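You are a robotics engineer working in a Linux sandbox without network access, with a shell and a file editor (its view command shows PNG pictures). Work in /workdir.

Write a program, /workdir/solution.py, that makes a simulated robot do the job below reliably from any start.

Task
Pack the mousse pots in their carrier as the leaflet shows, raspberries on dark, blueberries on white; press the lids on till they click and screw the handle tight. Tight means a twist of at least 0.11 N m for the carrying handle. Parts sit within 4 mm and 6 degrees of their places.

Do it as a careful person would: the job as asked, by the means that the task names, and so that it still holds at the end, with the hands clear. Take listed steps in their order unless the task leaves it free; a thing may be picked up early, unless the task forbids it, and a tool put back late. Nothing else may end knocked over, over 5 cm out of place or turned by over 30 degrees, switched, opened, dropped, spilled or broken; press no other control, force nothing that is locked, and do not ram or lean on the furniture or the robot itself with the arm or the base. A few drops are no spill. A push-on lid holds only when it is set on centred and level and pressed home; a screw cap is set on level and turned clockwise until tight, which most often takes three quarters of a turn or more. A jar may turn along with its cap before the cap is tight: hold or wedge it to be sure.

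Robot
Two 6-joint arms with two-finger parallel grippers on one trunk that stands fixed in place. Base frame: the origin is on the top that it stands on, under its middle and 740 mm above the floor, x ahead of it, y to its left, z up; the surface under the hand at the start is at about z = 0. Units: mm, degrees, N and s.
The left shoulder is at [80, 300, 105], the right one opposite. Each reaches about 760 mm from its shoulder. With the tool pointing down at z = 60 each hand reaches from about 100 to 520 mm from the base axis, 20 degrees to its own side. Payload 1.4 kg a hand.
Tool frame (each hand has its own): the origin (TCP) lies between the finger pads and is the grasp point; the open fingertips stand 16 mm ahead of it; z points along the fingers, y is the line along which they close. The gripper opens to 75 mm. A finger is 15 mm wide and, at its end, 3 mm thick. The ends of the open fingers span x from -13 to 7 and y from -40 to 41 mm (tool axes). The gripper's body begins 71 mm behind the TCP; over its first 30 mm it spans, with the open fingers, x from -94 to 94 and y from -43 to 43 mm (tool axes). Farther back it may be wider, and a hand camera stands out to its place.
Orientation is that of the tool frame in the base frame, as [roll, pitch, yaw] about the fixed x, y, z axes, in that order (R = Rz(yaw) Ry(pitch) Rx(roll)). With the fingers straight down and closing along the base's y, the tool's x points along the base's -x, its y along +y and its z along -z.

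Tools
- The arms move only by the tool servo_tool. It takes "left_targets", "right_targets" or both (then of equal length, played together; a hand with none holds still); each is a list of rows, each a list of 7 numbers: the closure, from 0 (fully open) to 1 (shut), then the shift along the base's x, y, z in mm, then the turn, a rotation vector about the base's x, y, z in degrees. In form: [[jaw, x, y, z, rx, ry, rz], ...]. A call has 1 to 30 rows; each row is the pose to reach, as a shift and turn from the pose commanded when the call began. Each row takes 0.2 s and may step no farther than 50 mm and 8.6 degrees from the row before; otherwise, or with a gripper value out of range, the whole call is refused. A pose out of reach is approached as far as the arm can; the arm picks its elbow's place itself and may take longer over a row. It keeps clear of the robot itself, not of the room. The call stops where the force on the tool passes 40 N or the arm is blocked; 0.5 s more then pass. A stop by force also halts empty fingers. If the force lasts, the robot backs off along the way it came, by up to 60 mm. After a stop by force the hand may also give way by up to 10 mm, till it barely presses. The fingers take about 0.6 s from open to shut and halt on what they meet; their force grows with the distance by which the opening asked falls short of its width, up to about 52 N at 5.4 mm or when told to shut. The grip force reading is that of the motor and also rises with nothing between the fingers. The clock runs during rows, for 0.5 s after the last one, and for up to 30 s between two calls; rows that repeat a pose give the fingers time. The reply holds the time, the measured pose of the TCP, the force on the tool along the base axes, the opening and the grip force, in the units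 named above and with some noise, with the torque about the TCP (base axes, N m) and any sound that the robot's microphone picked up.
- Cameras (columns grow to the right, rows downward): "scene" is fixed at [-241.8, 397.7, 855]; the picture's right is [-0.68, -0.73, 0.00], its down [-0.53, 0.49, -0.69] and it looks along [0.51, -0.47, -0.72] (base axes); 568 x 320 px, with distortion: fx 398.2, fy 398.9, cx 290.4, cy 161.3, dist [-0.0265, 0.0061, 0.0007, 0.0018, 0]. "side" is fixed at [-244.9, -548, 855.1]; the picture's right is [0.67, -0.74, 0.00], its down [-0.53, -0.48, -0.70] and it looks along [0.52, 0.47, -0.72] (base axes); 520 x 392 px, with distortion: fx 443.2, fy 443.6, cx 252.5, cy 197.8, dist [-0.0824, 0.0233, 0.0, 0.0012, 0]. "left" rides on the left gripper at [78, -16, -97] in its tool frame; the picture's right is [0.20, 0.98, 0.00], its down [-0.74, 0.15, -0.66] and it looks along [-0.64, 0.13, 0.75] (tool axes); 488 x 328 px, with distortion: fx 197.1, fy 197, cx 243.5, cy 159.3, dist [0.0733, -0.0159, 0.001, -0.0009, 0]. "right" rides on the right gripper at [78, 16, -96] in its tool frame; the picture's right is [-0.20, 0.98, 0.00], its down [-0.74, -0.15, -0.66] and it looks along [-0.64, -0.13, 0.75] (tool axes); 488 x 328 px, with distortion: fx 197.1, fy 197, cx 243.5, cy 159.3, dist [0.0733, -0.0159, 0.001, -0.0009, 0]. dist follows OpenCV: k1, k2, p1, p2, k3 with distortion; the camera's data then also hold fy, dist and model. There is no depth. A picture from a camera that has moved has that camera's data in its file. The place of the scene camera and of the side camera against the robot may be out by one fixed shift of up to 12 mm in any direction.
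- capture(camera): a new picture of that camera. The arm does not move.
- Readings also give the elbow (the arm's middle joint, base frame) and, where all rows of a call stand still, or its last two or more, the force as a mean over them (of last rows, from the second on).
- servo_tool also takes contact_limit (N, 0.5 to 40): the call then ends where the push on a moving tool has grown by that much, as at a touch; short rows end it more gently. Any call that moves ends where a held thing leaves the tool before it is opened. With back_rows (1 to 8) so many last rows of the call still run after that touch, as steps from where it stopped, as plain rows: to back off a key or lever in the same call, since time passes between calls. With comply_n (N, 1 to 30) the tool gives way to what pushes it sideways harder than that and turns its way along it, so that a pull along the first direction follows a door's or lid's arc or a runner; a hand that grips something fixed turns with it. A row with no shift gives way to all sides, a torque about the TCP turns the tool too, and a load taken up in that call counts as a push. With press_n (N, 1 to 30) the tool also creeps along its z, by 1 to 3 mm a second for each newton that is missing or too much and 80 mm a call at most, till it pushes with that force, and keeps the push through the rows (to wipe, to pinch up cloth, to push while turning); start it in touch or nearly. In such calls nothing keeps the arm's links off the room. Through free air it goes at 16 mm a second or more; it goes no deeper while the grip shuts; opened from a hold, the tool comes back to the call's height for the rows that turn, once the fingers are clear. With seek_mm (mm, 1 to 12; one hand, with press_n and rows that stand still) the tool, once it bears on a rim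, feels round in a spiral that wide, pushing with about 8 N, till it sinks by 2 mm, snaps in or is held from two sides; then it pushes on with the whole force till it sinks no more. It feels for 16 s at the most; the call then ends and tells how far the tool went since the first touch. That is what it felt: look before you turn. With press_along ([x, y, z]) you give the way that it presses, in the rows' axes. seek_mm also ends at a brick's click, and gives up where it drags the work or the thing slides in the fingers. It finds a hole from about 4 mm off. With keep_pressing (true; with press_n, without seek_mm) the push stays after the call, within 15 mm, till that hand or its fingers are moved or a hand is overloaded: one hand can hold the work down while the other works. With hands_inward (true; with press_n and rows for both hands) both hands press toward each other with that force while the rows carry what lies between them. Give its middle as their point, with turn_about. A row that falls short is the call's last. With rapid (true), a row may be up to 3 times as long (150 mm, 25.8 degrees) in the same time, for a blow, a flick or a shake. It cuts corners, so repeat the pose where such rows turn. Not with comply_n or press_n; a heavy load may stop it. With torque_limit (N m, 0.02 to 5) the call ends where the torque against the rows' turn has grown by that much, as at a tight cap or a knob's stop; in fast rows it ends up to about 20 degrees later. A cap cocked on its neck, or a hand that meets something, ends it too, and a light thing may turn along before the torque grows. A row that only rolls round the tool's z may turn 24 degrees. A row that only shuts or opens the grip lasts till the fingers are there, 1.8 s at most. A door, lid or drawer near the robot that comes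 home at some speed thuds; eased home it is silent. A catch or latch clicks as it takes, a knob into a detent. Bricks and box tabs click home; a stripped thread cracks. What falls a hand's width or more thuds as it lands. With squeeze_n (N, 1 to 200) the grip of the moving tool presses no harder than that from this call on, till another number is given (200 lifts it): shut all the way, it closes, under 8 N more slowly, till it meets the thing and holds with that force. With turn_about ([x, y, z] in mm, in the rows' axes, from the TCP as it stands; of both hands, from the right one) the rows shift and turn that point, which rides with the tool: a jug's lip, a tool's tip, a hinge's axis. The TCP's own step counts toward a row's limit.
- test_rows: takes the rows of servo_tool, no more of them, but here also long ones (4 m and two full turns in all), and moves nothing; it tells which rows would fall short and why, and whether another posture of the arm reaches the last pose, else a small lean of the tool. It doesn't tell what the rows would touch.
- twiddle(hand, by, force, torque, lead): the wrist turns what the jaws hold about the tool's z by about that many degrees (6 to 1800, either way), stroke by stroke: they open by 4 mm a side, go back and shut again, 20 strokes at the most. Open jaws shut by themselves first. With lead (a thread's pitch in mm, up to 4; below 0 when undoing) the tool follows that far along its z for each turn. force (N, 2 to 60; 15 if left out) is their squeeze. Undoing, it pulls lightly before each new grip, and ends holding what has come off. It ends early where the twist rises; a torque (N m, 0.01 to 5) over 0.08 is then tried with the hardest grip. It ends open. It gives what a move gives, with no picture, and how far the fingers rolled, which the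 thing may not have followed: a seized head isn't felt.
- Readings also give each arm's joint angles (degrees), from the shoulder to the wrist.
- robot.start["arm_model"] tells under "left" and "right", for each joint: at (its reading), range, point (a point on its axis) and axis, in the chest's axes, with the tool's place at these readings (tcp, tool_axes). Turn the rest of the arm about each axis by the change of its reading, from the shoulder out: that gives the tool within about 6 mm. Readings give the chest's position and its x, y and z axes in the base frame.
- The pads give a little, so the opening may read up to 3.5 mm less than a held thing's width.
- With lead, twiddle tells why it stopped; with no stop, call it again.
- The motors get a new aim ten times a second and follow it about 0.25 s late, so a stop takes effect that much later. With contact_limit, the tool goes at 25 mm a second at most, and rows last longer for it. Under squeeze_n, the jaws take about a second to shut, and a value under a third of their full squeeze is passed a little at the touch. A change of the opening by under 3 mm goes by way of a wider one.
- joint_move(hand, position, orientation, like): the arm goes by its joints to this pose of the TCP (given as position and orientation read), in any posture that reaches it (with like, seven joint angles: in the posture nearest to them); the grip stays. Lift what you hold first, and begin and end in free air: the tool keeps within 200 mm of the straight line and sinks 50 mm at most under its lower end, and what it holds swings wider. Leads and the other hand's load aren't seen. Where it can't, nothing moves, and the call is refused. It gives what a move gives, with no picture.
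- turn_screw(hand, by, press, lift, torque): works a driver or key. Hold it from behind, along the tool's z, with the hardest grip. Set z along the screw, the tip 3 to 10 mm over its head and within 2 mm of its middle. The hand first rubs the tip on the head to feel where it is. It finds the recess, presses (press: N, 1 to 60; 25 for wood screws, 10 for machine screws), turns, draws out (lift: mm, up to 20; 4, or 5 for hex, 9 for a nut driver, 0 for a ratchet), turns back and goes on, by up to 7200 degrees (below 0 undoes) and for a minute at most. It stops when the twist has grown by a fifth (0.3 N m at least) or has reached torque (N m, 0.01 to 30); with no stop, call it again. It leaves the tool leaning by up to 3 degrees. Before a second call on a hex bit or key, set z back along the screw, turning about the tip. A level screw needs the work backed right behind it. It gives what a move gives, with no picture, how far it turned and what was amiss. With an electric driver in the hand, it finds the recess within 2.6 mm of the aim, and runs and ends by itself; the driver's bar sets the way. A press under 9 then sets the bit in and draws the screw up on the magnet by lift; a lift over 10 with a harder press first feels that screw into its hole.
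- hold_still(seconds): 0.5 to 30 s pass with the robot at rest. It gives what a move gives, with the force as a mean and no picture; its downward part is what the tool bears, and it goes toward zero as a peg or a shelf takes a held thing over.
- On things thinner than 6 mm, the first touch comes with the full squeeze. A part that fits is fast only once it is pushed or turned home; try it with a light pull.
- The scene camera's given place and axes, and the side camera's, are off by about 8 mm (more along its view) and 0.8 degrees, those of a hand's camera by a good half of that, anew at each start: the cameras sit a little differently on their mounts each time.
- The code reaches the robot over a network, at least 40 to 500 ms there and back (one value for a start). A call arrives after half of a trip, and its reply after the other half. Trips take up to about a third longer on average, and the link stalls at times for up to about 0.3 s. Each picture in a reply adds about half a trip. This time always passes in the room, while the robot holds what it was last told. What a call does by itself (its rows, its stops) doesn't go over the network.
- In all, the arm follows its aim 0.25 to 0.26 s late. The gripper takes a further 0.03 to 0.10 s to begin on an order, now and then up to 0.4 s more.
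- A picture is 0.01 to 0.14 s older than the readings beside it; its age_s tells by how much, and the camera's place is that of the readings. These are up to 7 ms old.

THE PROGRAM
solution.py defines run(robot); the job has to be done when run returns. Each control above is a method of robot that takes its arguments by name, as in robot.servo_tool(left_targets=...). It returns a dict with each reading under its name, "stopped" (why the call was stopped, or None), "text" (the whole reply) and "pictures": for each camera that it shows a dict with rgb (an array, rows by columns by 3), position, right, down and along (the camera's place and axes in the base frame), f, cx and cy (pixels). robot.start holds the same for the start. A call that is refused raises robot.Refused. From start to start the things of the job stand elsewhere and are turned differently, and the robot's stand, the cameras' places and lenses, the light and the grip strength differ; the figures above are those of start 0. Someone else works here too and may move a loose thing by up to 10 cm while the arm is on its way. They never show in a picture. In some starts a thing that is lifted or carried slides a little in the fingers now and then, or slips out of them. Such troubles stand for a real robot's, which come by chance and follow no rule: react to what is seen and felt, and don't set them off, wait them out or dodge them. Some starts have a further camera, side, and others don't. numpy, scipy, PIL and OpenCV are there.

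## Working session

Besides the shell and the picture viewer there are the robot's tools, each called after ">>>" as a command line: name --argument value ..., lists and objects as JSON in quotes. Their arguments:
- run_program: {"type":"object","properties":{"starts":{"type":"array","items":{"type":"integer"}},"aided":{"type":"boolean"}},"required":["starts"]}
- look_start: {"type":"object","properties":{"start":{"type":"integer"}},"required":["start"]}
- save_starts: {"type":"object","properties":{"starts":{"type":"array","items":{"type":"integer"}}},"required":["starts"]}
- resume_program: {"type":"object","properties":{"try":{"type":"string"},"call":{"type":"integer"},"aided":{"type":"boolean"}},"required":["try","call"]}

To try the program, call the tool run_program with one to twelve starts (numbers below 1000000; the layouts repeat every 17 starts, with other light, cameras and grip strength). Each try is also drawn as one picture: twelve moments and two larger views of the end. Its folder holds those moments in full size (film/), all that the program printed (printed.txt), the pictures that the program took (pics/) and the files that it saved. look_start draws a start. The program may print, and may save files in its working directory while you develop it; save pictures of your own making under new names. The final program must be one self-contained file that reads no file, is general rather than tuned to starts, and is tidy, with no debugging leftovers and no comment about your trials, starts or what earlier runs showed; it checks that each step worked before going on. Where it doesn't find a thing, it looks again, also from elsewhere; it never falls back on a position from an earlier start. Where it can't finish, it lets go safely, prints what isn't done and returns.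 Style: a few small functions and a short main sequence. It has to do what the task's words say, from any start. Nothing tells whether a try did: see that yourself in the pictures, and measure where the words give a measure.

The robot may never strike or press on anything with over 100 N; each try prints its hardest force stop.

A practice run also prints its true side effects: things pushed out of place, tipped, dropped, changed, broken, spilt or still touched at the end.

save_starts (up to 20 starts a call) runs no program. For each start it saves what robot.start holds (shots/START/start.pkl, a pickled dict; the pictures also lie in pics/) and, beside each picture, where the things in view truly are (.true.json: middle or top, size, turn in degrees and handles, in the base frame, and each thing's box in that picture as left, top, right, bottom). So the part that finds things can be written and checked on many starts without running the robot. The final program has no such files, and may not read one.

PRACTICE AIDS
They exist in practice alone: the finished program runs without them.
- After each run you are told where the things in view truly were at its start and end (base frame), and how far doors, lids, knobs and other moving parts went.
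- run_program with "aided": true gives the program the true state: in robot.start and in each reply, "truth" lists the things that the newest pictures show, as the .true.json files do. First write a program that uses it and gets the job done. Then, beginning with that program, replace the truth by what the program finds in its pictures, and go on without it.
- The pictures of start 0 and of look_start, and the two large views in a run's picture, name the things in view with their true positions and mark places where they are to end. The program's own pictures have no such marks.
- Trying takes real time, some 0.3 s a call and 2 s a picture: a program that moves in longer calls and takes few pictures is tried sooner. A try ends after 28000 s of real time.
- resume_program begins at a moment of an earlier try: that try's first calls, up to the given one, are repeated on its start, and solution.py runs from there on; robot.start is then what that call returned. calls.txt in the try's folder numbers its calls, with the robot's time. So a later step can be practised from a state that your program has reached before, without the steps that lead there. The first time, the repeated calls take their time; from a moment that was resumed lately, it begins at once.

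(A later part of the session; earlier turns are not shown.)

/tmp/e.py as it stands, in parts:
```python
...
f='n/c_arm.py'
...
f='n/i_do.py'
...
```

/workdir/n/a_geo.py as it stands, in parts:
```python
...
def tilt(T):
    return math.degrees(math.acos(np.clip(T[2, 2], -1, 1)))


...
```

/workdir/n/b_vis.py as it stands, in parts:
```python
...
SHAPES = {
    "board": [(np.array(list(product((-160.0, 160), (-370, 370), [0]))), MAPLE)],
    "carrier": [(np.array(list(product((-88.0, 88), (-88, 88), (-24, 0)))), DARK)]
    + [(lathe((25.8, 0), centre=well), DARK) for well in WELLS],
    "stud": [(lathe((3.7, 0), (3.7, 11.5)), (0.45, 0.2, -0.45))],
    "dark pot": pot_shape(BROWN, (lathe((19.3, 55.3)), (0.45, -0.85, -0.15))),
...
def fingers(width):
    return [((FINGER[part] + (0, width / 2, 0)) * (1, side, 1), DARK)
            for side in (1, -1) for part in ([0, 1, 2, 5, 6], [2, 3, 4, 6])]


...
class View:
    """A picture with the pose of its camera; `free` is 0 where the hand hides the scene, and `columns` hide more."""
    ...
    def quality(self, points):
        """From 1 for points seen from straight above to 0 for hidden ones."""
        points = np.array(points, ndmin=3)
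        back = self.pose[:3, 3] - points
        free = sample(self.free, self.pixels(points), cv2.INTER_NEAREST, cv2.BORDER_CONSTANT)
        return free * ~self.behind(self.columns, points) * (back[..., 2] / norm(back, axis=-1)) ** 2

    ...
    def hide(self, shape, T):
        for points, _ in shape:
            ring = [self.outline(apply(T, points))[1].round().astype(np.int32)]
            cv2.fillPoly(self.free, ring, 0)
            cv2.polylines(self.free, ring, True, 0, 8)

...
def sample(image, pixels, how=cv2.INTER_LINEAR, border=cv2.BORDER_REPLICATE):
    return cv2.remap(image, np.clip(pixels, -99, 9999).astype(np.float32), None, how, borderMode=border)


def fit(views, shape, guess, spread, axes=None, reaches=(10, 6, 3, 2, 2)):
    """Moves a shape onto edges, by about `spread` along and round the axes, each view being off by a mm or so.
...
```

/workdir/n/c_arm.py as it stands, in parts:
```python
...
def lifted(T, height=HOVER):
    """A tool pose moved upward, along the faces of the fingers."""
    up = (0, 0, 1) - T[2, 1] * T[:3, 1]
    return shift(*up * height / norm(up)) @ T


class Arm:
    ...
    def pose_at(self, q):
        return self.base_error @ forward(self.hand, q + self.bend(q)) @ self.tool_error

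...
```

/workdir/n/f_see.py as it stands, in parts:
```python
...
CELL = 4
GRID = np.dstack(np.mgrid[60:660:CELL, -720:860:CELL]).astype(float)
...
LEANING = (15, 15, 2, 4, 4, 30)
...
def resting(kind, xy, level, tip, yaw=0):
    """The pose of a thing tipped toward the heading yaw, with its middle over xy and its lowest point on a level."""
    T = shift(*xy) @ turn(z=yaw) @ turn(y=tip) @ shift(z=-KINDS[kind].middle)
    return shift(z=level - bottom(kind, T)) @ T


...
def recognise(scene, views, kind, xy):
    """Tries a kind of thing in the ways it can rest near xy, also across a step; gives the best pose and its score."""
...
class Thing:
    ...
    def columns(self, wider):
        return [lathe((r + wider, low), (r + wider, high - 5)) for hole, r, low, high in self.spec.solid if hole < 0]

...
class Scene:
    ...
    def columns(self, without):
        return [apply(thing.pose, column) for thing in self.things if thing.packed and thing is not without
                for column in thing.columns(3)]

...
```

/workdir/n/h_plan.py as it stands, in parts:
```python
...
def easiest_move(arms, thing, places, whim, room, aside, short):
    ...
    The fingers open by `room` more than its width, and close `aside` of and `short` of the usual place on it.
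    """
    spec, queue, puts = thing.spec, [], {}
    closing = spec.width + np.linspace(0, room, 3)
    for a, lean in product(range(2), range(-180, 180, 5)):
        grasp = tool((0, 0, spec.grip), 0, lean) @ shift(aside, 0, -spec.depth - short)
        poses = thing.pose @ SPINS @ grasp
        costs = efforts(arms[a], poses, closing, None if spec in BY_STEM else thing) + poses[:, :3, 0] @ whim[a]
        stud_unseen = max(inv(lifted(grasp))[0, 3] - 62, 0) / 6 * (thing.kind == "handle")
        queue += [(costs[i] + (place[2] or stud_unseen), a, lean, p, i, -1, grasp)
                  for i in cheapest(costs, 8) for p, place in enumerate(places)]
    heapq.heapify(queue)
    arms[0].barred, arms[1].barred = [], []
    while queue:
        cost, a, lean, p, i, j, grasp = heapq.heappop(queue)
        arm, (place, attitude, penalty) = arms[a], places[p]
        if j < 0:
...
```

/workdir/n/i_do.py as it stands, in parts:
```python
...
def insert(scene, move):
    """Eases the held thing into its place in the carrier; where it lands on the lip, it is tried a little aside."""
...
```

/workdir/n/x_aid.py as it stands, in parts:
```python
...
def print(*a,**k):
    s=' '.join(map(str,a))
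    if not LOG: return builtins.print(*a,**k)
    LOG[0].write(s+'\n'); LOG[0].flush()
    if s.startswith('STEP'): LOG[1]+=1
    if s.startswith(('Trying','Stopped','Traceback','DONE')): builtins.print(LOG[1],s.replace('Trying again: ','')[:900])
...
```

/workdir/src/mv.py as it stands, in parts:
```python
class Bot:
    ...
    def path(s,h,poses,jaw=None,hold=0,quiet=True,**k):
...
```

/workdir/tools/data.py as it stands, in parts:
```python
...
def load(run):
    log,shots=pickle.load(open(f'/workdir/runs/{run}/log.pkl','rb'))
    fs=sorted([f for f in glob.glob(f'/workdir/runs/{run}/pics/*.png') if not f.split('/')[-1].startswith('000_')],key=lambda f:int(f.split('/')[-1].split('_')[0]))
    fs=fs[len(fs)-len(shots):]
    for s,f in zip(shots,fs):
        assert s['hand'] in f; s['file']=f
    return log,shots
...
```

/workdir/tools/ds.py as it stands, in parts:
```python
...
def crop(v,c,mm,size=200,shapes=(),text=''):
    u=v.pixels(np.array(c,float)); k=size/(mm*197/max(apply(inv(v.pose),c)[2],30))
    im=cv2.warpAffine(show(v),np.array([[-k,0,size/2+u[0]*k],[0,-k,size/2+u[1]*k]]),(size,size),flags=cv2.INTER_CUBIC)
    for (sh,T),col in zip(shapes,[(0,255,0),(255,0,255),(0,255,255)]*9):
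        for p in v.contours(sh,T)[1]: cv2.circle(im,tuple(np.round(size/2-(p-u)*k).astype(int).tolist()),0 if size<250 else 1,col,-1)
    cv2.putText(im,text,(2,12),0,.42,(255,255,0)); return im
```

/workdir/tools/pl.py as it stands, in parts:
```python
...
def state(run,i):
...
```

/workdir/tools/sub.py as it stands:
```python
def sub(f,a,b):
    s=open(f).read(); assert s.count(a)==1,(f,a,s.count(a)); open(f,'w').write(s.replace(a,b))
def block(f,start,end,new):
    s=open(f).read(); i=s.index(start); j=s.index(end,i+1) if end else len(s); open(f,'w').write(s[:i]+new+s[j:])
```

>>> run_program --starts '[3,4,6,9,10,12,14,16,0,11]' --aided true

```text
start 3: the program ran to its end; ended at 2451 s after 1715 calls; force stops 0; side effects: none; picture: runs/031_start3/film.png
truly, at the start (base frame, mm): pot carrier middle [315.0, 29.0, 33.0], turned 175.0 degrees; dark mousse pot middle [474.0, 50.0, 44.0], turned 73.0 degrees; raspberry middle [449.0, 165.0, 25.0], turned 151.0 degrees; white mousse pot middle [316.0, 371.0, 44.0], turned 75.0 degrees; blueberry middle [325.0, 273.0, 24.0], turned -7.0 degrees; white mousse pot middle [500.0, 357.0, 44.0], turned 172.0 degrees; blueberry middle [405.0, 276.0, 24.0], turned 48.0 degrees; dark mousse pot middle [159.0, 200.0, 29.0], turned -131.0 degrees; dome lid middle [317.0, -251.0, 31.0], turned 6.0 degrees; dome lid middle [470.0, -310.0, 31.0], turned -85.0 degrees; dome lid middle [172.0, 18.0, 24.0], turned 67.0 degrees; dome lid middle [480.0, -151.0, 31.0], turned -120.0 degrees; carrying handle middle [170.0, -83.0, 57.0], turned 130.0 degrees; maple board middle [353.0, 40.0, 8.0], turned -90.0 degrees; mousse pot leaflet middle [636.0, 20.0, 133.0], turned -89.0 degrees
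truly, at the end (base frame, mm): pot carrier middle [315.0, 28.0, 33.0], turned 175.0 degrees; dark mousse pot middle [270.0, 82.0, 52.0], turned 85.0 degrees; raspberry middle [359.0, -25.0, 83.0], turned 125.0 degrees; white mousse pot middle [262.0, -16.0, 52.0], turned 10.0 degrees; blueberry middle [262.0, -15.0, 82.0], turned -147.0 degrees; white mousse pot middle [368.0, 73.0, 52.0], turned 133.0 degrees; blueberry middle [367.0, 73.0, 82.0], turned 13.0 degrees; dark mousse pot middle [359.0, -24.0, 52.0], turned -105.0 degrees; dome lid middle [270.0, 82.0, 89.0], turned 52.0 degrees; dome lid middle [368.0, 73.0, 89.0], turned -47.0 degrees; dome lid middle [262.0, -16.0, 89.0], turned 64.0 degrees; dome lid middle [359.0, -24.0, 89.0], turned -94.0 degrees; carrying handle middle [315.0, 28.0, 96.0], turned 76.0 degrees
1 Trying DROP dark pot [361. -27.  93.]
1 the dark pot slipped out of the fingers.
2 Trying DROP dark pot [271.  79.  84.]
2 the dark pot slipped out of the fingers.
8 Trying DROP blueberry [260. -15. 102.]
8 the blueberry slipped out of the fingers.
9 Trying DROP lid [ 478. -243.  181.]
9 the lid slipped out of the fingers.
12 Trying DROP lid [269.  78. 127.]
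12 the lid slipped out of the fingers.
13 Trying DROP handle [317.  28. 155.]
13 the handle slipped out of the fingers.
14 DONE

start 4: the program ran to its end; ended at 2774 s after 1785 calls; force stops 0; side effects: none; picture: runs/031_start4/film.png
truly, at the start (base frame, mm): pot carrier middle [409.0, -57.0, 33.0], turned -101.0 degrees; dark mousse pot middle [486.0, -212.0, 44.0], turned -176.0 degrees; raspberry middle [263.0, 19.0, 25.0], turned 86.0 degrees; white mousse pot middle [467.0, 120.0, 44.0], turned 113.0 degrees; blueberry middle [494.0, 210.0, 24.0], turned -177.0 degrees; white mousse pot middle [379.0, 287.0, 44.0], turned 130.0 degrees; blueberry middle [197.0, 164.0, 24.0], turned -97.0 degrees; dark mousse pot middle [289.0, 99.0, 44.0], turned 29.0 degrees; raspberry middle [273.0, -101.0, 25.0], turned -63.0 degrees; dome lid middle [267.0, -323.0, 31.0], turned 30.0 degrees; dome lid middle [558.0, -337.0, 16.0], turned -2.0 degrees; dome lid middle [242.0, -408.0, 31.0], turned 29.0 degrees; dome lid middle [195.0, -69.0, 31.0], turned -143.0 degrees; carrying handle middle [475.0, -383.0, 72.0], turned 119.0 degrees; maple board middle [353.0, -60.0, 8.0], turned -90.0 degrees; mousse pot leaflet middle [633.0, -23.0, 133.0], turned -91.0 degrees
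truly, at the end (base frame, mm): pot carrier middle [408.0, -57.0, 33.0], turned -105.0 degrees; dark mousse pot middle [348.0, -90.0, 52.0], turned -150.0 degrees; raspberry middle [469.0, -23.0, 83.0], turned 50.0 degrees; white mousse pot middle [443.0, -117.0, 52.0], turned 88.0 degrees; blueberry middle [372.0, 3.0, 82.0], turned 147.0 degrees; white mousse pot middle [374.0, 3.0, 52.0], turned 81.0 degrees; blueberry middle [442.0, -117.0, 82.0], turned -152.0 degrees; dark mousse pot middle [468.0, -23.0, 52.0], turned 6.0 degrees; raspberry middle [347.0, -90.0, 83.0], turned 109.0 degrees; dome lid middle [348.0, -90.0, 89.0], turned 65.0 degrees; dome lid middle [443.0, -117.0, 89.0], turned -27.0 degrees; dome lid middle [374.0, 3.0, 89.0], turned 23.0 degrees; dome lid middle [468.0, -23.0, 89.0], turned -151.0 degrees; carrying handle middle [408.0, -57.0, 96.0], turned 165.0 degrees
3 Trying DROP white pot [371.  -1.  89.]
3 the white pot slipped out of the fingers.
4 the fingers missed the white pot.
4 Trying DROP white pot [ 453. -113.   87.]
4 the white pot slipped out of the fingers.
5 what looked like a raspberry is none.
6 Trying DROP raspberry [351. -96. 136.]
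6 the raspberry slipped out of the fingers.
9 Trying DROP lid [367.  -4. 176.]
9 the lid slipped out of the fingers.
11 Trying DROP lid [465. -21. 104.]
11 the lid slipped out of the fingers.
14 DONE

start 6: the program ran to its end; ended at 3291 s after 2011 calls; force stops 0; side effects: none; picture: runs/031_start6/film.png
truly, at the start (base frame, mm): pot carrier middle [333.0, 40.0, 33.0], turned -90.0 degrees; dark mousse pot middle [311.0, 439.0, 35.0], turned -8.0 degrees; raspberry middle [452.0, 246.0, 25.0], turned -174.0 degrees; white mousse pot middle [304.0, 335.0, 44.0], turned 89.0 degrees; blueberry middle [178.0, 150.0, 10.0], turned 67.0 degrees; white mousse pot middle [206.0, 252.0, 44.0], turned -91.0 degrees; blueberry middle [297.0, 263.0, 24.0], turned -16.0 degrees; dark mousse pot middle [167.0, 37.0, 29.0], turned 3.0 degrees; raspberry middle [470.0, 180.0, 25.0], turned 90.0 degrees; dome lid middle [494.0, -221.0, 31.0], turned -159.0 degrees; dome lid middle [175.0, -203.0, 25.0], turned 79.0 degrees; dome lid middle [281.0, -309.0, 31.0], turned 149.0 degrees; dome lid middle [395.0, -281.0, 31.0], turned 162.0 degrees; carrying handle middle [505.0, -15.0, 72.0], turned 156.0 degrees; maple board middle [353.0, 40.0, 8.0], turned -90.0 degrees; mousse pot leaflet middle [652.0, 35.0, 133.0], turned -90.0 degrees
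truly, at the end (base frame, mm): pot carrier middle [334.0, 38.0, 33.0], turned -90.0 degrees; dark mousse pot middle [285.0, -11.0, 52.0], turned -84.0 degrees; raspberry middle [383.0, 88.0, 83.0], turned -156.0 degrees; white mousse pot middle [383.0, -10.0, 52.0], turned 41.0 degrees; blueberry middle [382.0, -11.0, 82.0], turned 51.0 degrees; white mousse pot middle [286.0, 87.0, 52.0], turned -81.0 degrees; blueberry middle [286.0, 87.0, 82.0], turned -66.0 degrees; dark mousse pot middle [382.0, 88.0, 52.0], turned 41.0 degrees; raspberry middle [285.0, -12.0, 83.0], turned 59.0 degrees; dome lid middle [286.0, 87.0, 89.0], turned -55.0 degrees; dome lid middle [383.0, -10.0, 89.0], turned 158.0 degrees; dome lid middle [285.0, -11.0, 89.0], turned -153.0 degrees; dome lid middle [382.0, 88.0, 89.0], turned -142.0 degrees; carrying handle middle [334.0, 38.0, 96.0], turned -148.0 degrees
2 Trying DROP dark pot [285.  -9. 193.]
2 the dark pot slipped out of the fingers.
3 Trying DROP white pot [285.  86.  79.]
3 the white pot slipped out of the fingers.
5 the raspberry is off its place.
7 Trying DROP blueberry [282.  90. 145.]
7 the blueberry slipped out of the fingers.
9 Trying DROP lid [282.  85. 147.]
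9 the lid slipped out of the fingers.
12 Trying DROP lid [284. -12.  93.]
12 the lid slipped out of the fingers.
13 Trying DROP handle [336.  38. 164.]
13 the handle slipped out of the fingers.
13 the handle is no longer where it was.
14 DONE

start 9: the program ran to its end; ended at 3171 s after 2269 calls; force stops 0; side effects: mp handle was dropped, not set down; mp pot0 was dropped, not set down; mp pot1 was dropped, not set down; picture: runs/031_start9/film.png
truly, at the start (base frame, mm): pot carrier middle [306.0, 5.0, 33.0], turned -180.0 degrees; dark mousse pot middle [336.0, 189.0, 44.0], turned -40.0 degrees; raspberry middle [177.0, 111.0, 10.0], turned 102.0 degrees; white mousse pot middle [130.0, 192.0, 26.0], turned -87.0 degrees; blueberry middle [265.0, 423.0, 10.0], turned -169.0 degrees; white mousse pot middle [372.0, 393.0, 44.0], turned -17.0 degrees; blueberry middle [166.0, 357.0, 9.0], turned 54.0 degrees; dark mousse pot middle [290.0, 337.0, 44.0], turned 119.0 degrees; raspberry middle [182.0, 305.0, 10.0], turned 121.0 degrees; dome lid middle [471.0, -122.0, 31.0], turned 152.0 degrees; dome lid middle [482.0, 28.0, 31.0], turned 79.0 degrees; dome lid middle [407.0, -319.0, 31.0], turned 83.0 degrees; dome lid middle [238.0, -130.0, 31.0], turned 103.0 degrees; carrying handle middle [479.0, -276.0, 72.0], turned 66.0 degrees; maple board middle [353.0, 40.0, 8.0], turned -90.0 degrees; mousse pot leaflet middle [636.0, 52.0, 133.0], turned -92.0 degrees
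truly, at the end (base frame, mm): pot carrier middle [306.0, 4.0, 33.0], turned 180.0 degrees; dark mousse pot middle [355.0, -45.0, 52.0], turned -172.0 degrees; raspberry middle [355.0, -45.0, 83.0], turned 160.0 degrees; white mousse pot middle [354.0, 52.0, 52.0], turned -179.0 degrees; blueberry middle [255.0, -44.0, 82.0], turned 58.0 degrees; white mousse pot middle [256.0, -44.0, 52.0], turned -98.0 degrees; blueberry middle [353.0, 52.0, 82.0], turned 105.0 degrees; dark mousse pot middle [256.0, 54.0, 52.0], turned 55.0 degrees; raspberry middle [256.0, 53.0, 83.0], turned 131.0 degrees; dome lid middle [355.0, -45.0, 89.0], turned 170.0 degrees; dome lid middle [354.0, 52.0, 89.0], turned 85.0 degrees; dome lid middle [256.0, -44.0, 89.0], turned 119.0 degrees; dome lid middle [256.0, 54.0, 89.0], turned 123.0 degrees; carrying handle middle [306.0, 4.0, 96.0], turned 147.0 degrees
1 Trying DROP dark pot [361. 118. 201.]
1 the dark pot slipped out of the fingers.
3 Trying DROP white pot [ 326. -147.  182.]
3 the white pot slipped out of the fingers.
5 Trying DROP raspberry [279.   3. 193.]
5 the raspberry slipped out of the fingers.
6 the raspberry is off its place.
10 Trying DROP lid [254. -47.  93.]
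10 the lid slipped out of the fingers.
12 Trying DROP lid [255.  50. 105.]
12 the lid slipped out of the fingers.
13 Trying DROP handle [ 435. -174.  259.]
13 the handle slipped out of the fingers.
14 DONE

start 10: the program ran to its end; ended at 3458 s after 2024 calls; force stops 0; side effects: none; picture: runs/031_start10/film.png
truly, at the start (base frame, mm): pot carrier middle [333.0, -89.0, 33.0], turned -92.0 degrees; dark mousse pot middle [134.0, 56.0, 26.0], turned -97.0 degrees; raspberry middle [398.0, 97.0, 25.0], turned -92.0 degrees; white mousse pot middle [462.0, 47.0, 44.0], turned -111.0 degrees; blueberry middle [338.0, 191.0, 24.0], turned -89.0 degrees; white mousse pot middle [266.0, 271.0, 44.0], turned 156.0 degrees; blueberry middle [447.0, 242.0, 24.0], turned -100.0 degrees; dark mousse pot middle [346.0, 306.0, 29.0], turned -24.0 degrees; raspberry middle [209.0, -128.0, 25.0], turned -20.0 degrees; dome lid middle [463.0, -431.0, 31.0], turned 177.0 degrees; dome lid middle [405.0, -345.0, 31.0], turned 36.0 degrees; dome lid middle [289.0, -219.0, 31.0], turned -82.0 degrees; dome lid middle [379.0, -435.0, 31.0], turned -158.0 degrees; carrying handle middle [501.0, -128.0, 72.0], turned 38.0 degrees; maple board middle [353.0, -90.0, 8.0], turned -92.0 degrees; mousse pot leaflet middle [640.0, -110.0, 133.0], turned -90.0 degrees
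truly, at the end (base frame, mm): pot carrier middle [332.0, -89.0, 33.0], turned -94.0 degrees; dark mousse pot middle [280.0, -134.0, 52.0], turned 87.0 degrees; raspberry middle [280.0, -135.0, 83.0], turned -106.0 degrees; white mousse pot middle [377.0, -141.0, 52.0], turned -119.0 degrees; blueberry middle [377.0, -141.0, 82.0], turned -175.0 degrees; white mousse pot middle [285.0, -36.0, 52.0], turned 111.0 degrees; blueberry middle [286.0, -35.0, 82.0], turned 3.0 degrees; dark mousse pot middle [383.0, -43.0, 52.0], turned -67.0 degrees; raspberry middle [383.0, -43.0, 83.0], turned 169.0 degrees; dome lid middle [383.0, -43.0, 89.0], turned -128.0 degrees; dome lid middle [377.0, -141.0, 89.0], turned 61.0 degrees; dome lid middle [280.0, -134.0, 89.0], turned -134.0 degrees; dome lid middle [285.0, -36.0, 89.0], turned -97.0 degrees; carrying handle middle [332.0, -89.0, 96.0], turned -55.0 degrees
2 Trying DROP dark pot [312.  57. 184.]
2 the dark pot slipped out of the fingers.
2 the fingers missed the dark pot.
4 Trying DROP white pot [ 383. -139.   88.]
4 the white pot slipped out of the fingers.
5 Trying DROP raspberry [325. -59. 190.]
5 the raspberry slipped out of the fingers.
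5 the raspberry is off its place.
7 the blueberry is off its place.
8 the blueberry is off its place.
10 Trying DROP lid [ 409. -261.  177.]
10 the lid slipped out of the fingers.
12 Trying DROP lid [ 282. -136.  106.]
12 the lid slipped out of the fingers.
13 Trying DROP handle [335. -91. 166.]
13 the handle slipped out of the fingers.
14 DONE

start 12: the program ran to its end; ended at 3542 s after 2445 calls; force stops 0; side effects: none; picture: runs/031_start12/film.png
truly, at the start (base frame, mm): pot carrier middle [333.0, -60.0, 33.0], turned -90.0 degrees; dark mousse pot middle [274.0, 294.0, 44.0], turned -45.0 degrees; raspberry middle [161.0, 110.0, 10.0], turned 22.0 degrees; white mousse pot middle [494.0, 14.0, 44.0], turned -54.0 degrees; blueberry middle [202.0, 328.0, 9.0], turned -114.0 degrees; white mousse pot middle [199.0, -16.0, 44.0], turned 159.0 degrees; blueberry middle [455.0, 287.0, 24.0], turned -21.0 degrees; dark mousse pot middle [379.0, 244.0, 44.0], turned 112.0 degrees; raspberry middle [180.0, 206.0, 10.0], turned 27.0 degrees; dome lid middle [316.0, -229.0, 31.0], turned 116.0 degrees; dome lid middle [455.0, -402.0, 31.0], turned 110.0 degrees; dome lid middle [234.0, -204.0, 31.0], turned 95.0 degrees; dome lid middle [250.0, -361.0, 31.0], turned -176.0 degrees; carrying handle middle [508.0, -334.0, 72.0], turned 178.0 degrees; maple board middle [353.0, -60.0, 8.0], turned -90.0 degrees; mousse pot leaflet middle [648.0, -53.0, 133.0], turned -91.0 degrees
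truly, at the end (base frame, mm): pot carrier middle [333.0, -60.0, 33.0], turned -90.0 degrees; dark mousse pot middle [284.0, -109.0, 52.0], turned -105.0 degrees; raspberry middle [285.0, -110.0, 83.0], turned -7.0 degrees; white mousse pot middle [382.0, -109.0, 52.0], turned -61.0 degrees; blueberry middle [382.0, -109.0, 82.0], turned 96.0 degrees; white mousse pot middle [284.0, -11.0, 52.0], turned 171.0 degrees; blueberry middle [284.0, -10.0, 82.0], turned 57.0 degrees; dark mousse pot middle [383.0, -10.0, 52.0], turned 70.0 degrees; raspberry middle [385.0, -10.0, 83.0], turned -17.0 degrees; dome lid middle [284.0, -109.0, 89.0], turned 121.0 degrees; dome lid middle [284.0, -11.0, 89.0], turned 137.0 degrees; dome lid middle [383.0, -10.0, 89.0], turned 168.0 degrees; dome lid middle [382.0, -109.0, 89.0], turned -127.0 degrees; carrying handle middle [243.0, -342.0, 31.0], turned 57.0 degrees
1 Trying DROP dark pot [403. 106. 200.]
1 the dark pot slipped out of the fingers.
3 Trying DROP white pot [285. -11. 121.]
3 the white pot slipped out of the fingers.
7 Trying DROP blueberry [284.  -9. 146.]
7 the blueberry slipped out of the fingers.
11 Trying DROP lid [ 319. -119.  201.]
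11 the lid slipped out of the fingers.
12 Trying DROP lid [ 281. -109.   97.]
12 the lid slipped out of the fingers.
13 Trying DROP handle [ 380. -100.  265.]
13 the handle slipped out of the fingers.
13 the handle slipped out of the fingers.
13 the carrier is not where it was.
13 the carrier is not where it was.
13 the handle slipped out of the fingers.
13 the handle slipped out of the fingers.
13 the carrier is not where it was.
13 the carrier is not where it was.
13 Stopped: GIVE UP handle
13 Traceback (most recent call last):
  File "solution.py", line 1531, in run
    retry(assemble, scene, arms)
    ~~~~~^^^^^^^^^^^^^^^^^^^^^^^
  File "solution.py", line 1503, in retry
    return step(*arguments)
  File "solution.py", line 1510, in assemble
    pack(scene, arms)
    ~~~~^^^^^^^^^^^^^
  File "solution.py", line 1421, in pack
    if thing.failures > 7: give_up(scene, thing); doubtful = []; continue  #D
                           ~~~~~~~^^^^^^^^^^^^^^
  File "solution.py", line 1633, in give_up
    if thing.kind=='handle': raise KeyError
                             ^^^^^^^^^^^^^^
KeyError

start 14: the program ran to its end; ended at 3863 s after 2760 calls; force stops 0; side effects: none; picture: runs/031_start14/film.png
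truly, at the start (base frame, mm): pot carrier middle [276.0, -62.0, 33.0], turned 173.0 degrees; dark mousse pot middle [488.0, 118.0, 44.0], turned -174.0 degrees; raspberry middle [323.0, 208.0, 25.0], turned 178.0 degrees; white mousse pot middle [336.0, 272.0, 44.0], turned -97.0 degrees; blueberry middle [521.0, 180.0, 10.0], turned 5.0 degrees; white mousse pot middle [121.0, 97.0, 26.0], turned 92.0 degrees; blueberry middle [274.0, 157.0, 24.0], turned -46.0 degrees; dark mousse pot middle [201.0, 236.0, 44.0], turned -77.0 degrees; raspberry middle [410.0, 194.0, 25.0], turned 30.0 degrees; dome lid middle [460.0, -73.0, 31.0], turned -71.0 degrees; dome lid middle [391.0, -327.0, 31.0], turned -119.0 degrees; dome lid middle [478.0, -166.0, 31.0], turned 75.0 degrees; dome lid middle [263.0, -234.0, 31.0], turned -51.0 degrees; carrying handle middle [186.0, -214.0, 72.0], turned -61.0 degrees; maple board middle [342.0, -77.0, 8.0], turned -92.0 degrees; mousse pot leaflet middle [650.0, -76.0, 133.0], turned -89.0 degrees
truly, at the end (base frame, mm): pot carrier middle [276.0, -62.0, 33.0], turned 173.0 degrees; dark mousse pot middle [319.0, -116.0, 52.0], turned 154.0 degrees; raspberry middle [234.0, -8.0, 83.0], turned 129.0 degrees; white mousse pot middle [329.0, -19.0, 52.0], turned -133.0 degrees; blueberry middle [329.0, -19.0, 82.0], turned 64.0 degrees; white mousse pot middle [221.0, -105.0, 52.0], turned 75.0 degrees; blueberry middle [220.0, -106.0, 82.0], turned -48.0 degrees; dark mousse pot middle [233.0, -7.0, 52.0], turned -114.0 degrees; raspberry middle [319.0, -116.0, 83.0], turned -10.0 degrees; dome lid middle [221.0, -105.0, 89.0], turned 21.0 degrees; dome lid middle [233.0, -7.0, 89.0], turned -54.0 degrees; dome lid middle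 [329.0, -19.0, 89.0], turned 94.0 degrees; dome lid middle [319.0, -116.0, 89.0], turned -41.0 degrees; carrying handle middle [70.0, -87.0, 16.0], turned -91.0 degrees
1 Trying DROP dark pot [238. 151. 212.]
1 the dark pot slipped out of the fingers.
3 Trying DROP white pot [ 493. -377.  187.]
3 the white pot slipped out of the fingers.
3 the fingers missed the white pot.
7 Trying DROP blueberry [ 219. -104.  103.]
7 the blueberry slipped out of the fingers.
7 the left arm finds no clear way.
7 the left arm finds no clear way.
9 Trying DROP lid [265. -89. 190.]
9 the lid slipped out of the fingers.
10 Trying DROP lid [327. -21. 107.]
10 the lid slipped out of the fingers.
10 the blueberry is off its place.
10 the blueberry is off its place.
13 Trying DROP handle [265. -73. 255.]
13 the handle slipped out of the fingers.
13 a handle can't be found.
13 Stopped: GIVE UP handle
13 Traceback (most recent call last):
  File "solution.py", line 1531, in run
    retry(assemble, scene, arms)
    ~~~~~^^^^^^^^^^^^^^^^^^^^^^^
  File "solution.py", line 1503, in retry
    return step(*arguments)
  File "solution.py", line 1510, in assemble
    pack(scene, arms)
    ~~~~^^^^^^^^^^^^^
  File "solution.py", line 1421, in pack
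    if thing.failures > 7: give_up(scene, thing); doubtful = []; continue  #D
                           ~~~~~~~^^^^^^^^^^^^^^
  File "solution.py", line 1633, in give_up
    if thing.kind=='handle': raise KeyError
                             ^^^^^^^^^^^^^^
KeyError

start 16: the program ran to its end; ended at 4279 s after 2388 calls; force stops 0; side effects: none; picture: runs/031_start16/film.png
truly, at the start (base frame, mm): pot carrier middle [333.0, -60.0, 33.0], turned -90.0 degrees; dark mousse pot middle [512.0, 217.0, 44.0], turned -145.0 degrees; raspberry middle [246.0, 305.0, 25.0], turned 10.0 degrees; white mousse pot middle [421.0, 113.0, 44.0], turned 29.0 degrees; blueberry middle [317.0, 303.0, 24.0], turned 133.0 degrees; white mousse pot middle [130.0, 48.0, 26.0], turned 90.0 degrees; blueberry middle [306.0, 139.0, 24.0], turned -145.0 degrees; dark mousse pot middle [417.0, 304.0, 44.0], turned 76.0 degrees; raspberry middle [501.0, -45.0, 25.0], turned -140.0 degrees; dome lid middle [218.0, -203.0, 31.0], turned 34.0 degrees; dome lid middle [459.0, -204.0, 31.0], turned -102.0 degrees; dome lid middle [472.0, -118.0, 31.0], turned 167.0 degrees; dome lid middle [327.0, -243.0, 31.0], turned 160.0 degrees; carrying handle middle [452.0, -361.0, 72.0], turned 85.0 degrees; maple board middle [353.0, -60.0, 8.0], turned -90.0 degrees; mousse pot leaflet middle [648.0, -58.0, 133.0], turned -90.0 degrees
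truly, at the end (base frame, mm): pot carrier middle [326.0, -68.0, 33.0], turned -90.0 degrees; dark mousse pot middle [704.0, 523.0, 26.0], turned -92.0 degrees; raspberry middle [374.0, -20.0, 83.0], turned -82.0 degrees; white mousse pot middle [375.0, -117.0, 52.0], turned 9.0 degrees; blueberry middle [376.0, -117.0, 82.0], turned 84.0 degrees; white mousse pot middle [278.0, -18.0, 52.0], turned -97.0 degrees; blueberry middle [278.0, -20.0, 82.0], turned -166.0 degrees; dark mousse pot middle [374.0, -20.0, 52.0], turned 24.0 degrees; raspberry middle [276.0, -117.0, 33.0], turned -121.0 degrees; dome lid middle [374.0, -20.0, 89.0], turned 3.0 degrees; dome lid middle [375.0, -117.0, 89.0], turned -85.0 degrees; dome lid middle [526.0, -124.0, 26.0], turned -104.0 degrees; dome lid middle [279.0, -119.0, 51.0], turned -167.0 degrees; carrying handle middle [452.0, -361.0, 72.0], turned 85.0 degrees
2 Trying DROP dark pot [467.  78. 192.]
2 the dark pot slipped out of the fingers.
2 a dark pot can't be found.
2 Stopped: GIVE UP dark pot
3 Trying DROP white pot [235.   3. 180.]
3 the white pot slipped out of the fingers.
3 the carrier is not where it was.
5 Trying DROP raspberry [377.  88. 200.]
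5 the raspberry slipped out of the fingers.
6 the raspberry is off its place.
6 there is no way to grip the raspberry.
6 there is no way to grip the raspberry.
6 there is no way to grip the raspberry.
6 there is no way to grip the raspberry.
6 there is no way to grip the raspberry.
6 there is no way to grip the raspberry.
6 there is no way to grip the raspberry.
6 Stopped: GIVE UP raspberry
9 Trying DROP lid [375. -52. 182.]
9 the lid slipped out of the fingers.
9 what looked like a lid is none.
9 what looked like a lid is none.
9 what looked like a lid is none.
9 what looked like a lid is none.
9 what looked like a lid is none.
9 a lid can't be found.
9 Stopped: GIVE UP lid
11 Trying DROP lid [372. -21. 107.]
11 the lid slipped out of the fingers.
12 the lid is off its place.
12 Traceback (most recent call last):
  File "solution.py", line 1531, in run
    retry(assemble, scene, arms)
    ~~~~~^^^^^^^^^^^^^^^^^^^^^^^
  File "solution.py", line 1503, in retry
    return step(*arguments)
  File "solution.py", line 1510, in assemble
    pack(scene, arms)
    ~~~~^^^^^^^^^^^^^
  File "solution.py", line 1431, in pack
    bring(scene, arms, thing, may_pack=not doubtful)
    ~~~~~^^^^^^^^^^^^^^^^^^^^^^^^^^^^^^^^^^^^^^^^^^^
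  File "solution.py", line 1400, in bring
    inspect(scene, arms, thing)
    ~~~~~~~^^^^^^^^^^^^^^^^^^^^
  File "solution.py", line 1199, in inspect
    views += close_view(arms, thing, views)
             ~~~~~~~~~~^^^^^^^^^^^^^^^^^^^^
  File "solution.py", line 1183, in close_view
    return look_at(arms, thing.middle, top + 35, before, thing)
  File "solution.py", line 1085, in look_at
    return [arm.look(thing)]
            ~~~~~~~~^^^^^^^
  F

start 0: the program ran to its end; ended at 4107 s after 2993 calls; force stops 0; side effects: none; picture: runs/031_start0/film.png
truly, at the start (base frame, mm): pot carrier middle [220.0, -115.0, 33.0], turned -113.0 degrees; dark mousse pot middle [443.0, 116.0, 44.0], turned -54.0 degrees; raspberry middle [386.0, 242.0, 25.0], turned -23.0 degrees; white mousse pot middle [115.0, 149.0, 26.0], turned 85.0 degrees; blueberry middle [317.0, 284.0, 24.0], turned 116.0 degrees; white mousse pot middle [329.0, 169.0, 44.0], turned -59.0 degrees; blueberry middle [242.0, 190.0, 24.0], turned 178.0 degrees; dark mousse pot middle [397.0, -59.0, 44.0], turned -4.0 degrees; raspberry middle [490.0, -177.0, 25.0], turned -174.0 degrees; dome lid middle [490.0, -263.0, 31.0], turned -108.0 degrees; dome lid middle [483.0, -110.0, 31.0], turned 54.0 degrees; dome lid middle [499.0, -414.0, 31.0], turned 30.0 degrees; dome lid middle [287.0, -381.0, 31.0], turned -133.0 degrees; carrying handle middle [378.0, -305.0, 72.0], turned 68.0 degrees; maple board middle [351.0, -76.0, 8.0], turned -89.0 degrees; mousse pot leaflet middle [637.0, -50.0, 133.0], turned -90.0 degrees
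truly, at the end (base frame, mm): pot carrier middle [218.0, -114.0, 33.0], turned -121.0 degrees; dark mousse pot middle [286.0, -96.0, 52.0], turned -104.0 degrees; raspberry middle [151.0, -130.0, 83.0], turned -94.0 degrees; white mousse pot middle [236.0, -181.0, 52.0], turned -8.0 degrees; blueberry middle [235.0, -181.0, 82.0], turned 50.0 degrees; white mousse pot middle [201.0, -46.0, 52.0], turned -14.0 degrees; blueberry middle [203.0, -45.0, 82.0], turned 94.0 degrees; dark mousse pot middle [151.0, -130.0, 52.0], turned -100.0 degrees; raspberry middle [284.0, -97.0, 83.0], turned 8.0 degrees; dome lid middle [286.0, -96.0, 89.0], turned -73.0 degrees; dome lid middle [151.0, -130.0, 89.0], turned 88.0 degrees; dome lid middle [201.0, -46.0, 89.0], turned 27.0 degrees; dome lid middle [236.0, -181.0, 89.0], turned -125.0 degrees; carrying handle middle [218.0, -114.0, 96.0], turned 147.0 degrees
2 the dark pot slipped out of the fingers.
2 the dark pot is off its place.
3 Trying DROP white pot [197. -47. 196.]
3 the white pot slipped out of the fingers.
4 Trying DROP white pot [ 242. -174.  199.]
4 the white pot slipped out of the fingers.
4 the white pot slipped out of the fingers.
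5 the raspberry is off its place.
5 the raspberry is off its place.
8 Trying DROP blueberry [ 271. -142.  185.]
8 the blueberry slipped out of the fingers.
9 Trying DROP lid [199. -48. 181.]
9 the lid slipped out of the fingers.
9 the lid doesn't go into its place.
9 the blueberry is off its place.
9 the blueberry is off its place.
9 the blueberry is off its place.
12 Trying DROP lid [ 474. -114.  183.]
12 the lid slipped out of the fingers.
13 Trying DROP handle [ 220. -116.  156.]
13 the handle slipped out of the fingers.
14 DONE

start 11: the program ran to its end; ended at 2741 s after 1777 calls; force stops 0; side effects: none; picture: runs/031_start11/film.png
truly, at the start (base frame, mm): pot carrier middle [214.0, -72.0, 33.0], turned 153.0 degrees; dark mousse pot middle [353.0, 129.0, 44.0], turned 134.0 degrees; raspberry middle [500.0, 140.0, 25.0], turned -105.0 degrees; white mousse pot middle [444.0, 49.0, 44.0], turned 52.0 degrees; blueberry middle [361.0, 29.0, 24.0], turned -77.0 degrees; white mousse pot middle [385.0, 304.0, 44.0], turned -62.0 degrees; blueberry middle [264.0, 335.0, 9.0], turned -111.0 degrees; dark mousse pot middle [392.0, -41.0, 44.0], turned -150.0 degrees; raspberry middle [146.0, 120.0, 10.0], turned -90.0 degrees; dome lid middle [259.0, -405.0, 31.0], turned -37.0 degrees; dome lid middle [473.0, -216.0, 31.0], turned 42.0 degrees; dome lid middle [379.0, -260.0, 31.0], turned -135.0 degrees; dome lid middle [492.0, -125.0, 31.0], turned 148.0 degrees; carrying handle middle [335.0, -365.0, 31.0], turned -152.0 degrees; maple board middle [353.0, -60.0, 8.0], turned -90.0 degrees; mousse pot leaflet middle [640.0, -60.0, 133.0], turned -90.0 degrees
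truly, at the end (base frame, mm): pot carrier middle [213.0, -71.0, 33.0], turned 153.0 degrees; dark mousse pot middle [190.0, -6.0, 52.0], turned 52.0 degrees; raspberry middle [233.0, -138.0, 83.0], turned -153.0 degrees; white mousse pot middle [278.0, -51.0, 52.0], turned 14.0 degrees; blueberry middle [147.0, -93.0, 82.0], turned -114.0 degrees; white mousse pot middle [148.0, -93.0, 52.0], turned -140.0 degrees; blueberry middle [278.0, -52.0, 82.0], turned 141.0 degrees; dark mousse pot middle [234.0, -136.0, 52.0], turned -146.0 degrees; raspberry middle [189.0, -7.0, 83.0], turned 168.0 degrees; dome lid middle [148.0, -93.0, 89.0], turned 54.0 degrees; dome lid middle [278.0, -51.0, 89.0], turned 76.0 degrees; dome lid middle [190.0, -6.0, 89.0], turned -67.0 degrees; dome lid middle [234.0, -136.0, 89.0], turned 160.0 degrees; carrying handle middle [213.0, -71.0, 96.0], turned 159.0 degrees
1 Trying DROP dark pot [240.  16. 198.]
1 the dark pot slipped out of the fingers.
4 Trying DROP white pot [279. -51.  96.]
4 the white pot slipped out of the fingers.
4 the white pot is no longer where it was.
7 Trying DROP blueberry [360.  28. 175.]
7 the blueberry slipped out of the fingers.
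9 Trying DROP lid [ 259. -409.  174.]
9 the lid slipped out of the fingers.
11 Trying DROP lid [ 359. -193.  175.]
11 the lid slipped out of the fingers.
13 Trying DROP handle [ 350. -403.  177.]
13 the handle slipped out of the fingers.
14 DONE
```

```bash
cd /workdir; ./mk; HIDE="round \|  ! #\|gripped\|entry\| seen \| set \|local" W=150 ./lg 031_start12 13 | sed 's/room.*goal//; s/ n [0-9]*//; s/ c 4//; s/F \[.*\] w/w/'
```

```text
STEP handle [0. 0.] 1706
 plan right cost 1.0 lean 25  [334. -57. 43.] tip 0 [-5. 28. 72. 57. 2. -3.] [41. 8. 92. 57. 1. 2.]
 v232 hover [ 507. -332.8 72. ] T0.0 s0.68 | err [-1. 1.2 -0. ] T0
 #1725 t2454 grip [-0.5 0.5 -0.6 0. -0.1 -0.1] w 34.5
Trying DROP handle [ 380. -100. 265.]
Trying again: the handle slipped out of the fingers.
 carrier s0.67 [ 0.9 -2. 0.5 -0.1] | err [2.1 1.1 0.5]
 plan right cost 29.3 lean 95  [ 346. -298. 29.] tip 88 [14. 49. 58. 71. 18. 22.] [ -0. 17. 104. 53. 1. 1.]
 v246 hover [ 493.7 -129. 24.9] T97.2 s0.66 | err [-1.3 1. 1.9] T97
 #1821 t2595 grip [ 1.3 0.9 -1.1 0.1 -0.4 0. ] w 11.1
Trying again: the handle slipped out of the fingers.
 carrier s0.68 [-0.4 -0.1 0.3 -0. ] | err [1.7 1. 0.3]
 plan right cost 36.6 lean 95  [ 346. -298. 29.] tip 88 [16. 49. 56. 74. 13. 17.] [ -0. 17. 104. 53. 1. 1.]
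 v260 hover [ 485.8 -128.8 25.1] T96.3 s0.66 | err [-1.2 1.2 1.1] T96
 #1913 t2750 grip [ 0.7 -0.2 0.7 -0. -0. -0.3] w 11.1
 plan right cost 29.0 lean 100  [ 220. -298. 29.] tip 88 [ -1. 17. 104. 49. 1. 2.] [ -0. -10. 132. 47. 1. 1.]
 v267 hover [ 403.3 -303.1 32.4] T88.0 s0.67 | err [ 0.3 -1.1 1.4] T87
 #1967 t2820 grip [-0.6 -0.2 -2.3 0.2 0.5 -0.1] w 11.1
 plan right cost 20.5 lean 70  [335. -59. 43.] tip 0 [-0. 29. 95. 76. 1. 1.] [ 47. -23. 144. -8. -15. 8.]
 v274 hover [ 273.9 -299. 32.2] T88.0 s0.69 | err [-2.1 -0. 1.2] T87
 #2025 t2898 grip [-0.2 0.3 -0.5 -0.1 0.1 0. ] w 34.4
 v277 held 0.79/0.66 [0. 0.6 0.3 0.1 6. 0. ] [331.1 -61.9 146.4] T5.6 s0.69 | err [-1.9 0.1 1.4] T0
 carrier s0.18 [-4. -7.9 0.6 6.6] | err [-2.3 -6.9 0.6]
Trying again: the carrier is not where it was.
 carrier s0.72 [-2.2 2. 0.4 0.2] | err [-0.5 3. 0.4]
 plan right cost 17.2 lean 70  [333. -57. 43.] tip 0 [-0. 29. 95. 76. 1. 1.] [ 47. -23. 144. -8. -15. 8.]
 v284 hover [ 274.2 -299.9 32.1] T88.0 s0.69 | err [-1.8 -0.9 1.1] T87
 #2098 t3002 grip [ 0.1 0.2 -0.7 -0. 0.1 -0.2] w 34.4
 v287 held 0.77/0.67 [0.2 0.3 1.2 0.1 4.1 0. ] [328.2 -56.5 147.8] T3.7 s0.69 | err [-0.8 0.5 1.8] T1
 carrier s0.20 [ 3.7 -5.4 0.1 2.4] | err [ 3.2 -2.3 0.1]
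Trying again: the carrier is not where it was.
Trying again: the handle slipped out of the fingers.
 carrier s0.64 [ 2.4 -2.1 0.4 -0.2] | err [1.9 0.9 0.4]
 plan right cost 33.3 lean 110  [ 222. -389. 29.] tip 88 [ 8. -9. 133. 36. -1. 7.] [-30. -14. 137. 37. -3. 10.]
 v300 hover [ 320.3 -263.3 32.8] T88.0 s0.71 | err [0.3 0.7 1.8] T87
 #2187 t3135 grip [-0.4 0.2 -1.1 0. -0.1 -0.3] w 10.9
 plan right cost 31.8 lean 100  [ 220. -276. 29.] tip 88 [-38. 3. 122. 52. 9. 4.] [ 8. -9. 132. 47. 1. -1.]
 v307 hover [ 263.3 -423.9 25.7] T96.6 s0.62 | err [-1.7 0.1 2.7] T96
 #2238 t3208 grip [ 0.8 -0.3 0.4 0.4 -0.1 -0.4] w 10.9
Trying again: the handle slipped out of the fingers.
 carrier s0.65 [-0. 0. 0.2 -0. ] | err [1.9 0.9 0.2]
 plan right cost 11.2 lean 65  [335. -59. 43.] tip 0 [-25. 26. 102. 75. 12. 4.] [ 40. -22. 139. -1. 0. 2.]
 v321 hover [ 243.1 -338.9 32.1] T88.0 s0.74 | err [-1.9 0.1 1.1] T87
 #2339 t3374 PUSH [-0.3 -0.6 2.1 -0.1 -0. 0. ] w 57.0
 #2341 t3377 grip [ 2.3 -2.8 2.7 0.1 -0.2 -0. ] w 34.2
 v324 held 0.83/0.77 [-0.7 0.8 0.1 0. 3.2 0. ] [331.5 -61.3 150.1] T2.8 s0.74 | err [-1.5 0.7 1.1] T1
 carrier s0.35 [ 1.3 -0.5 0.1 5.1] | err [3.2 0.4 0.1]
Trying again: the carrier is not where it was.
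 carrier s0.66 [0.2 0.2 0.2 0.1] | err [2. 1. 0.2]
 plan right cost 19.5 lean 70  [335. -59. 43.] tip 0 [-21. 22. 105. 72. 4. 12.] [ 47. -23. 144. -9. -15. 8.]
 v331 hover [ 241.7 -341.4 32.4] T88.0 s0.79 | err [-2.3 0.6 1.4] T87
 #2420 t3498 grip [-0.2 0.6 -0.4 0. 0.1 -0.1] w 34.4
 v334 held 0.76/0.74 [-0.2 -0.2 0.7 0. -0.5 -0. ] [334. -59.9 145.2] T0.5 s0.79 | err [2. 2.1 2.2] T1
 carrier s0.21 [-3. -9.2 0.5 8.9] | err [-1. -8.2 0.5]
Trying again: the carrier is not where it was.
Stopped: GIVE UP handle
Traceback (most recent call last):
 File "solution.py", line 1531, in run
 retry(assemble, scene, arms)
 ~~~~~^^^^^^^^^^^^^^^^^^^^^^^
 File "solution.py", line 1503, in retry
 return step(*arguments)
 File "solution.py", line 1510, in assemble
 pack(scene, arms)
 ~~~~^^^^^^^^^^^^^
 File "solution.py", line 1421, in pack
 if thing.failures > 7: give_up(scene, thing); doubtful = []; continue #D
 ~~~~~~~^^^^^^^^^^^^^^
 File "solution.py", line 1633, in give_up
 if thing.kind=='handle': raise KeyError
 ^^^^^^^^^^^^^^
KeyError

rss 194 cpu 652 wall 4116
```

```bash
cd /workdir; export OMP_NUM_THREADS=1 OPENBLAS_NUM_THREADS=1; python3 - <<'E'
import sys; sys.path.insert(0,'tools')
from sub import *
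sub('n/h_plan.py','max(inv(lifted(grasp))[0, 3] - 62, 0) / 6 * (thing','max(inv(lifted(grasp))[0, 3] - 60, 0) ** 2 / 100 * (thing')
E
./lg 031_start16 9 | grep -A12 slipped | cut -c1-100; echo; ./lg 031_start16 3 | grep -A12 slipped | cut -c1-120
```

```text
Trying again: the lid slipped out of the fingers.
 v225 seen [504.2 -86.9 39.7] T25.2 s0.15 | err [-21.8 37.1 13.7] T27
 v226 none [504.2 -86.9 39.7] T25.2 s0.15 | err [-21.8 37.1 13.7] T27
Trying again: what looked like a lid is none.
 v239 seen [377.8 -98. 95.1] T148.5 s0.14 | err [-81.2 106. 64.1] T0
 v240 none [377.8 -98. 95.1] T148.5 s0.15 | err [-81.2 106. 64.1] T0
Trying again: what looked like a lid is none.
 v251 seen [523.7 19.2 44.8] T44.3 s0.31 | err [ -2.3 143.2 18.8] T27
 v252 none [523.7 19.2 44.8] T44.3 s0.24 | err [ -2.3 143.2 18.8] T27
Trying again: what looked like a lid is none.
 v265 seen [ 614.6 -349.1 24.4] T26.3 s0.05 | err [ 155.6 -145.1 -6.6] T0
 v266 none [ 614.6 -349.1 24.4] T26.3 s0.03 | err [ 155.6 -145.1 -6.6] T0
Trying again: what looked like a lid is none.

Trying again: the white pot slipped out of the fingers.
 v72 seen [287.9 -10.4 57.6] T77.3 s0.70 | err [0.9 0.6 0.6] T77
 mouth [[0.95 0.84 0.71 0.76]
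 [0.38 0.58 0.45 0.46]]
 plan right cost 16.0 lean -30 room 22 inset 0,0 goal [ 228. -394. 14.] tip 0 n 478 [ 40. -2. 129. 15. 33. -38.] [-54. 1
 v73 hover [287.8 -10.6 58.6] T77.3 s0.51 | err [0.8 0.4 1.6] T77
 #484 t1000 grip [ 0.4 0.5 0.1 -0. -0. 0.1] F [0.0, -0.5, -0.7] w 51.8 c 0
 v74 gripped [288.3 -10.6 58.6] T77.3 s0.51 | err [1.3 0.4 1.6] T77
 #495 t1020 set [ 0.3 1.1 1.8 0.1 -0.1 0.1] F [-0.3, -0.3, 2.0] w 51.8 c 0
 v75 seat [376.9 -19.2 51.6] T0.0 s0.66 | err [ 2.9 0.8 -0.4] T0
Trying again: the carrier is not where it was.
 v77 seat [375.2 -19.4 52.5] T0.0 s0.67 | err [1.2 0.6 0.5] T0
 local s0.00 [376. -18.14 23.28] 
```

```bash
cd /workdir; export OMP_NUM_THREADS=1 OPENBLAS_NUM_THREADS=1; cat > tools/q.py <<'E'
# light loader: views(run, indices)
from pl import *
def views(run,idx):
    d=pickle.load(open(f'runs/{run}/data.pkl','rb')); sc,arms=state(run,max(idx[0],22)); A={a.hand:a for a in arms}
    fs=sorted([f for f in glob.glob(f'runs/{run}/pics/*.png') if '/000_' not in f],key=lambda f:int(f.split('/')[-1].split('_')[0])); V=[]
    for i in idx:
        s=d['views'][i]; a=A[s['hand']]; P=a.pose_at(s['q']); v=View(dict(s['lens'],rgb=cv2.imread(fs[i])[...,::-1].copy()),P@a.mount); v.free[212:]=0; v.hide(fingers(s['width']),P)
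        v.arm,v.truth,v.tag,v.i=a,s['truth'],s['tag'],i; V.append(v)
    return V,sc,arms
E
cat > /tmp/t.py <<'E'
import sys; sys.path.insert(0,'tools')
from q import *
V,sc,arms=views('031_start16',range(217,232)); c=np.array([526,-124,26.]); ims=[]
for v in V:
    v.columns=sc.columns(None)
    if v.quality(c).item():
        T,s=recognise(sc,[v],'lid',c[:2]); T2,s2=fit([v],SHAPES['lid'],resting('lid',c[:2],0,27,0),LEANING); print(v.i,round(s,2),round(tilt(T)),round(s2,2),end=' | ')
        ims.append(crop(v,c,130,240,[(SHAPES['lid'],T2)],str(v.i)))
print(sample(sc.room,((c[:2]-GRID[0,0])/CELL)[None,None,::-1]))
cv2.imwrite('v/a.png',np.hstack(ims[:5])[...,::-1])
E
rm -f v/a.png; python3 /tmp/t.py
```

```text
219 0.54 44 0.61 | 221 0.57 24 0.49 | 222 -0.3 0 0.69 | 223 -0.3 0 0.75 | 224 0.65 25 0.69 | 225 0.49 27 0.46 | 226 0.5 26 0.55 | 227 0.51 26 0.55 | 228 0.59 45 0.47 | 229 0.58 24 0.61 | 230 0.59 44 0.49 | 231 0.67 24 0.64 | [[30.]]
```

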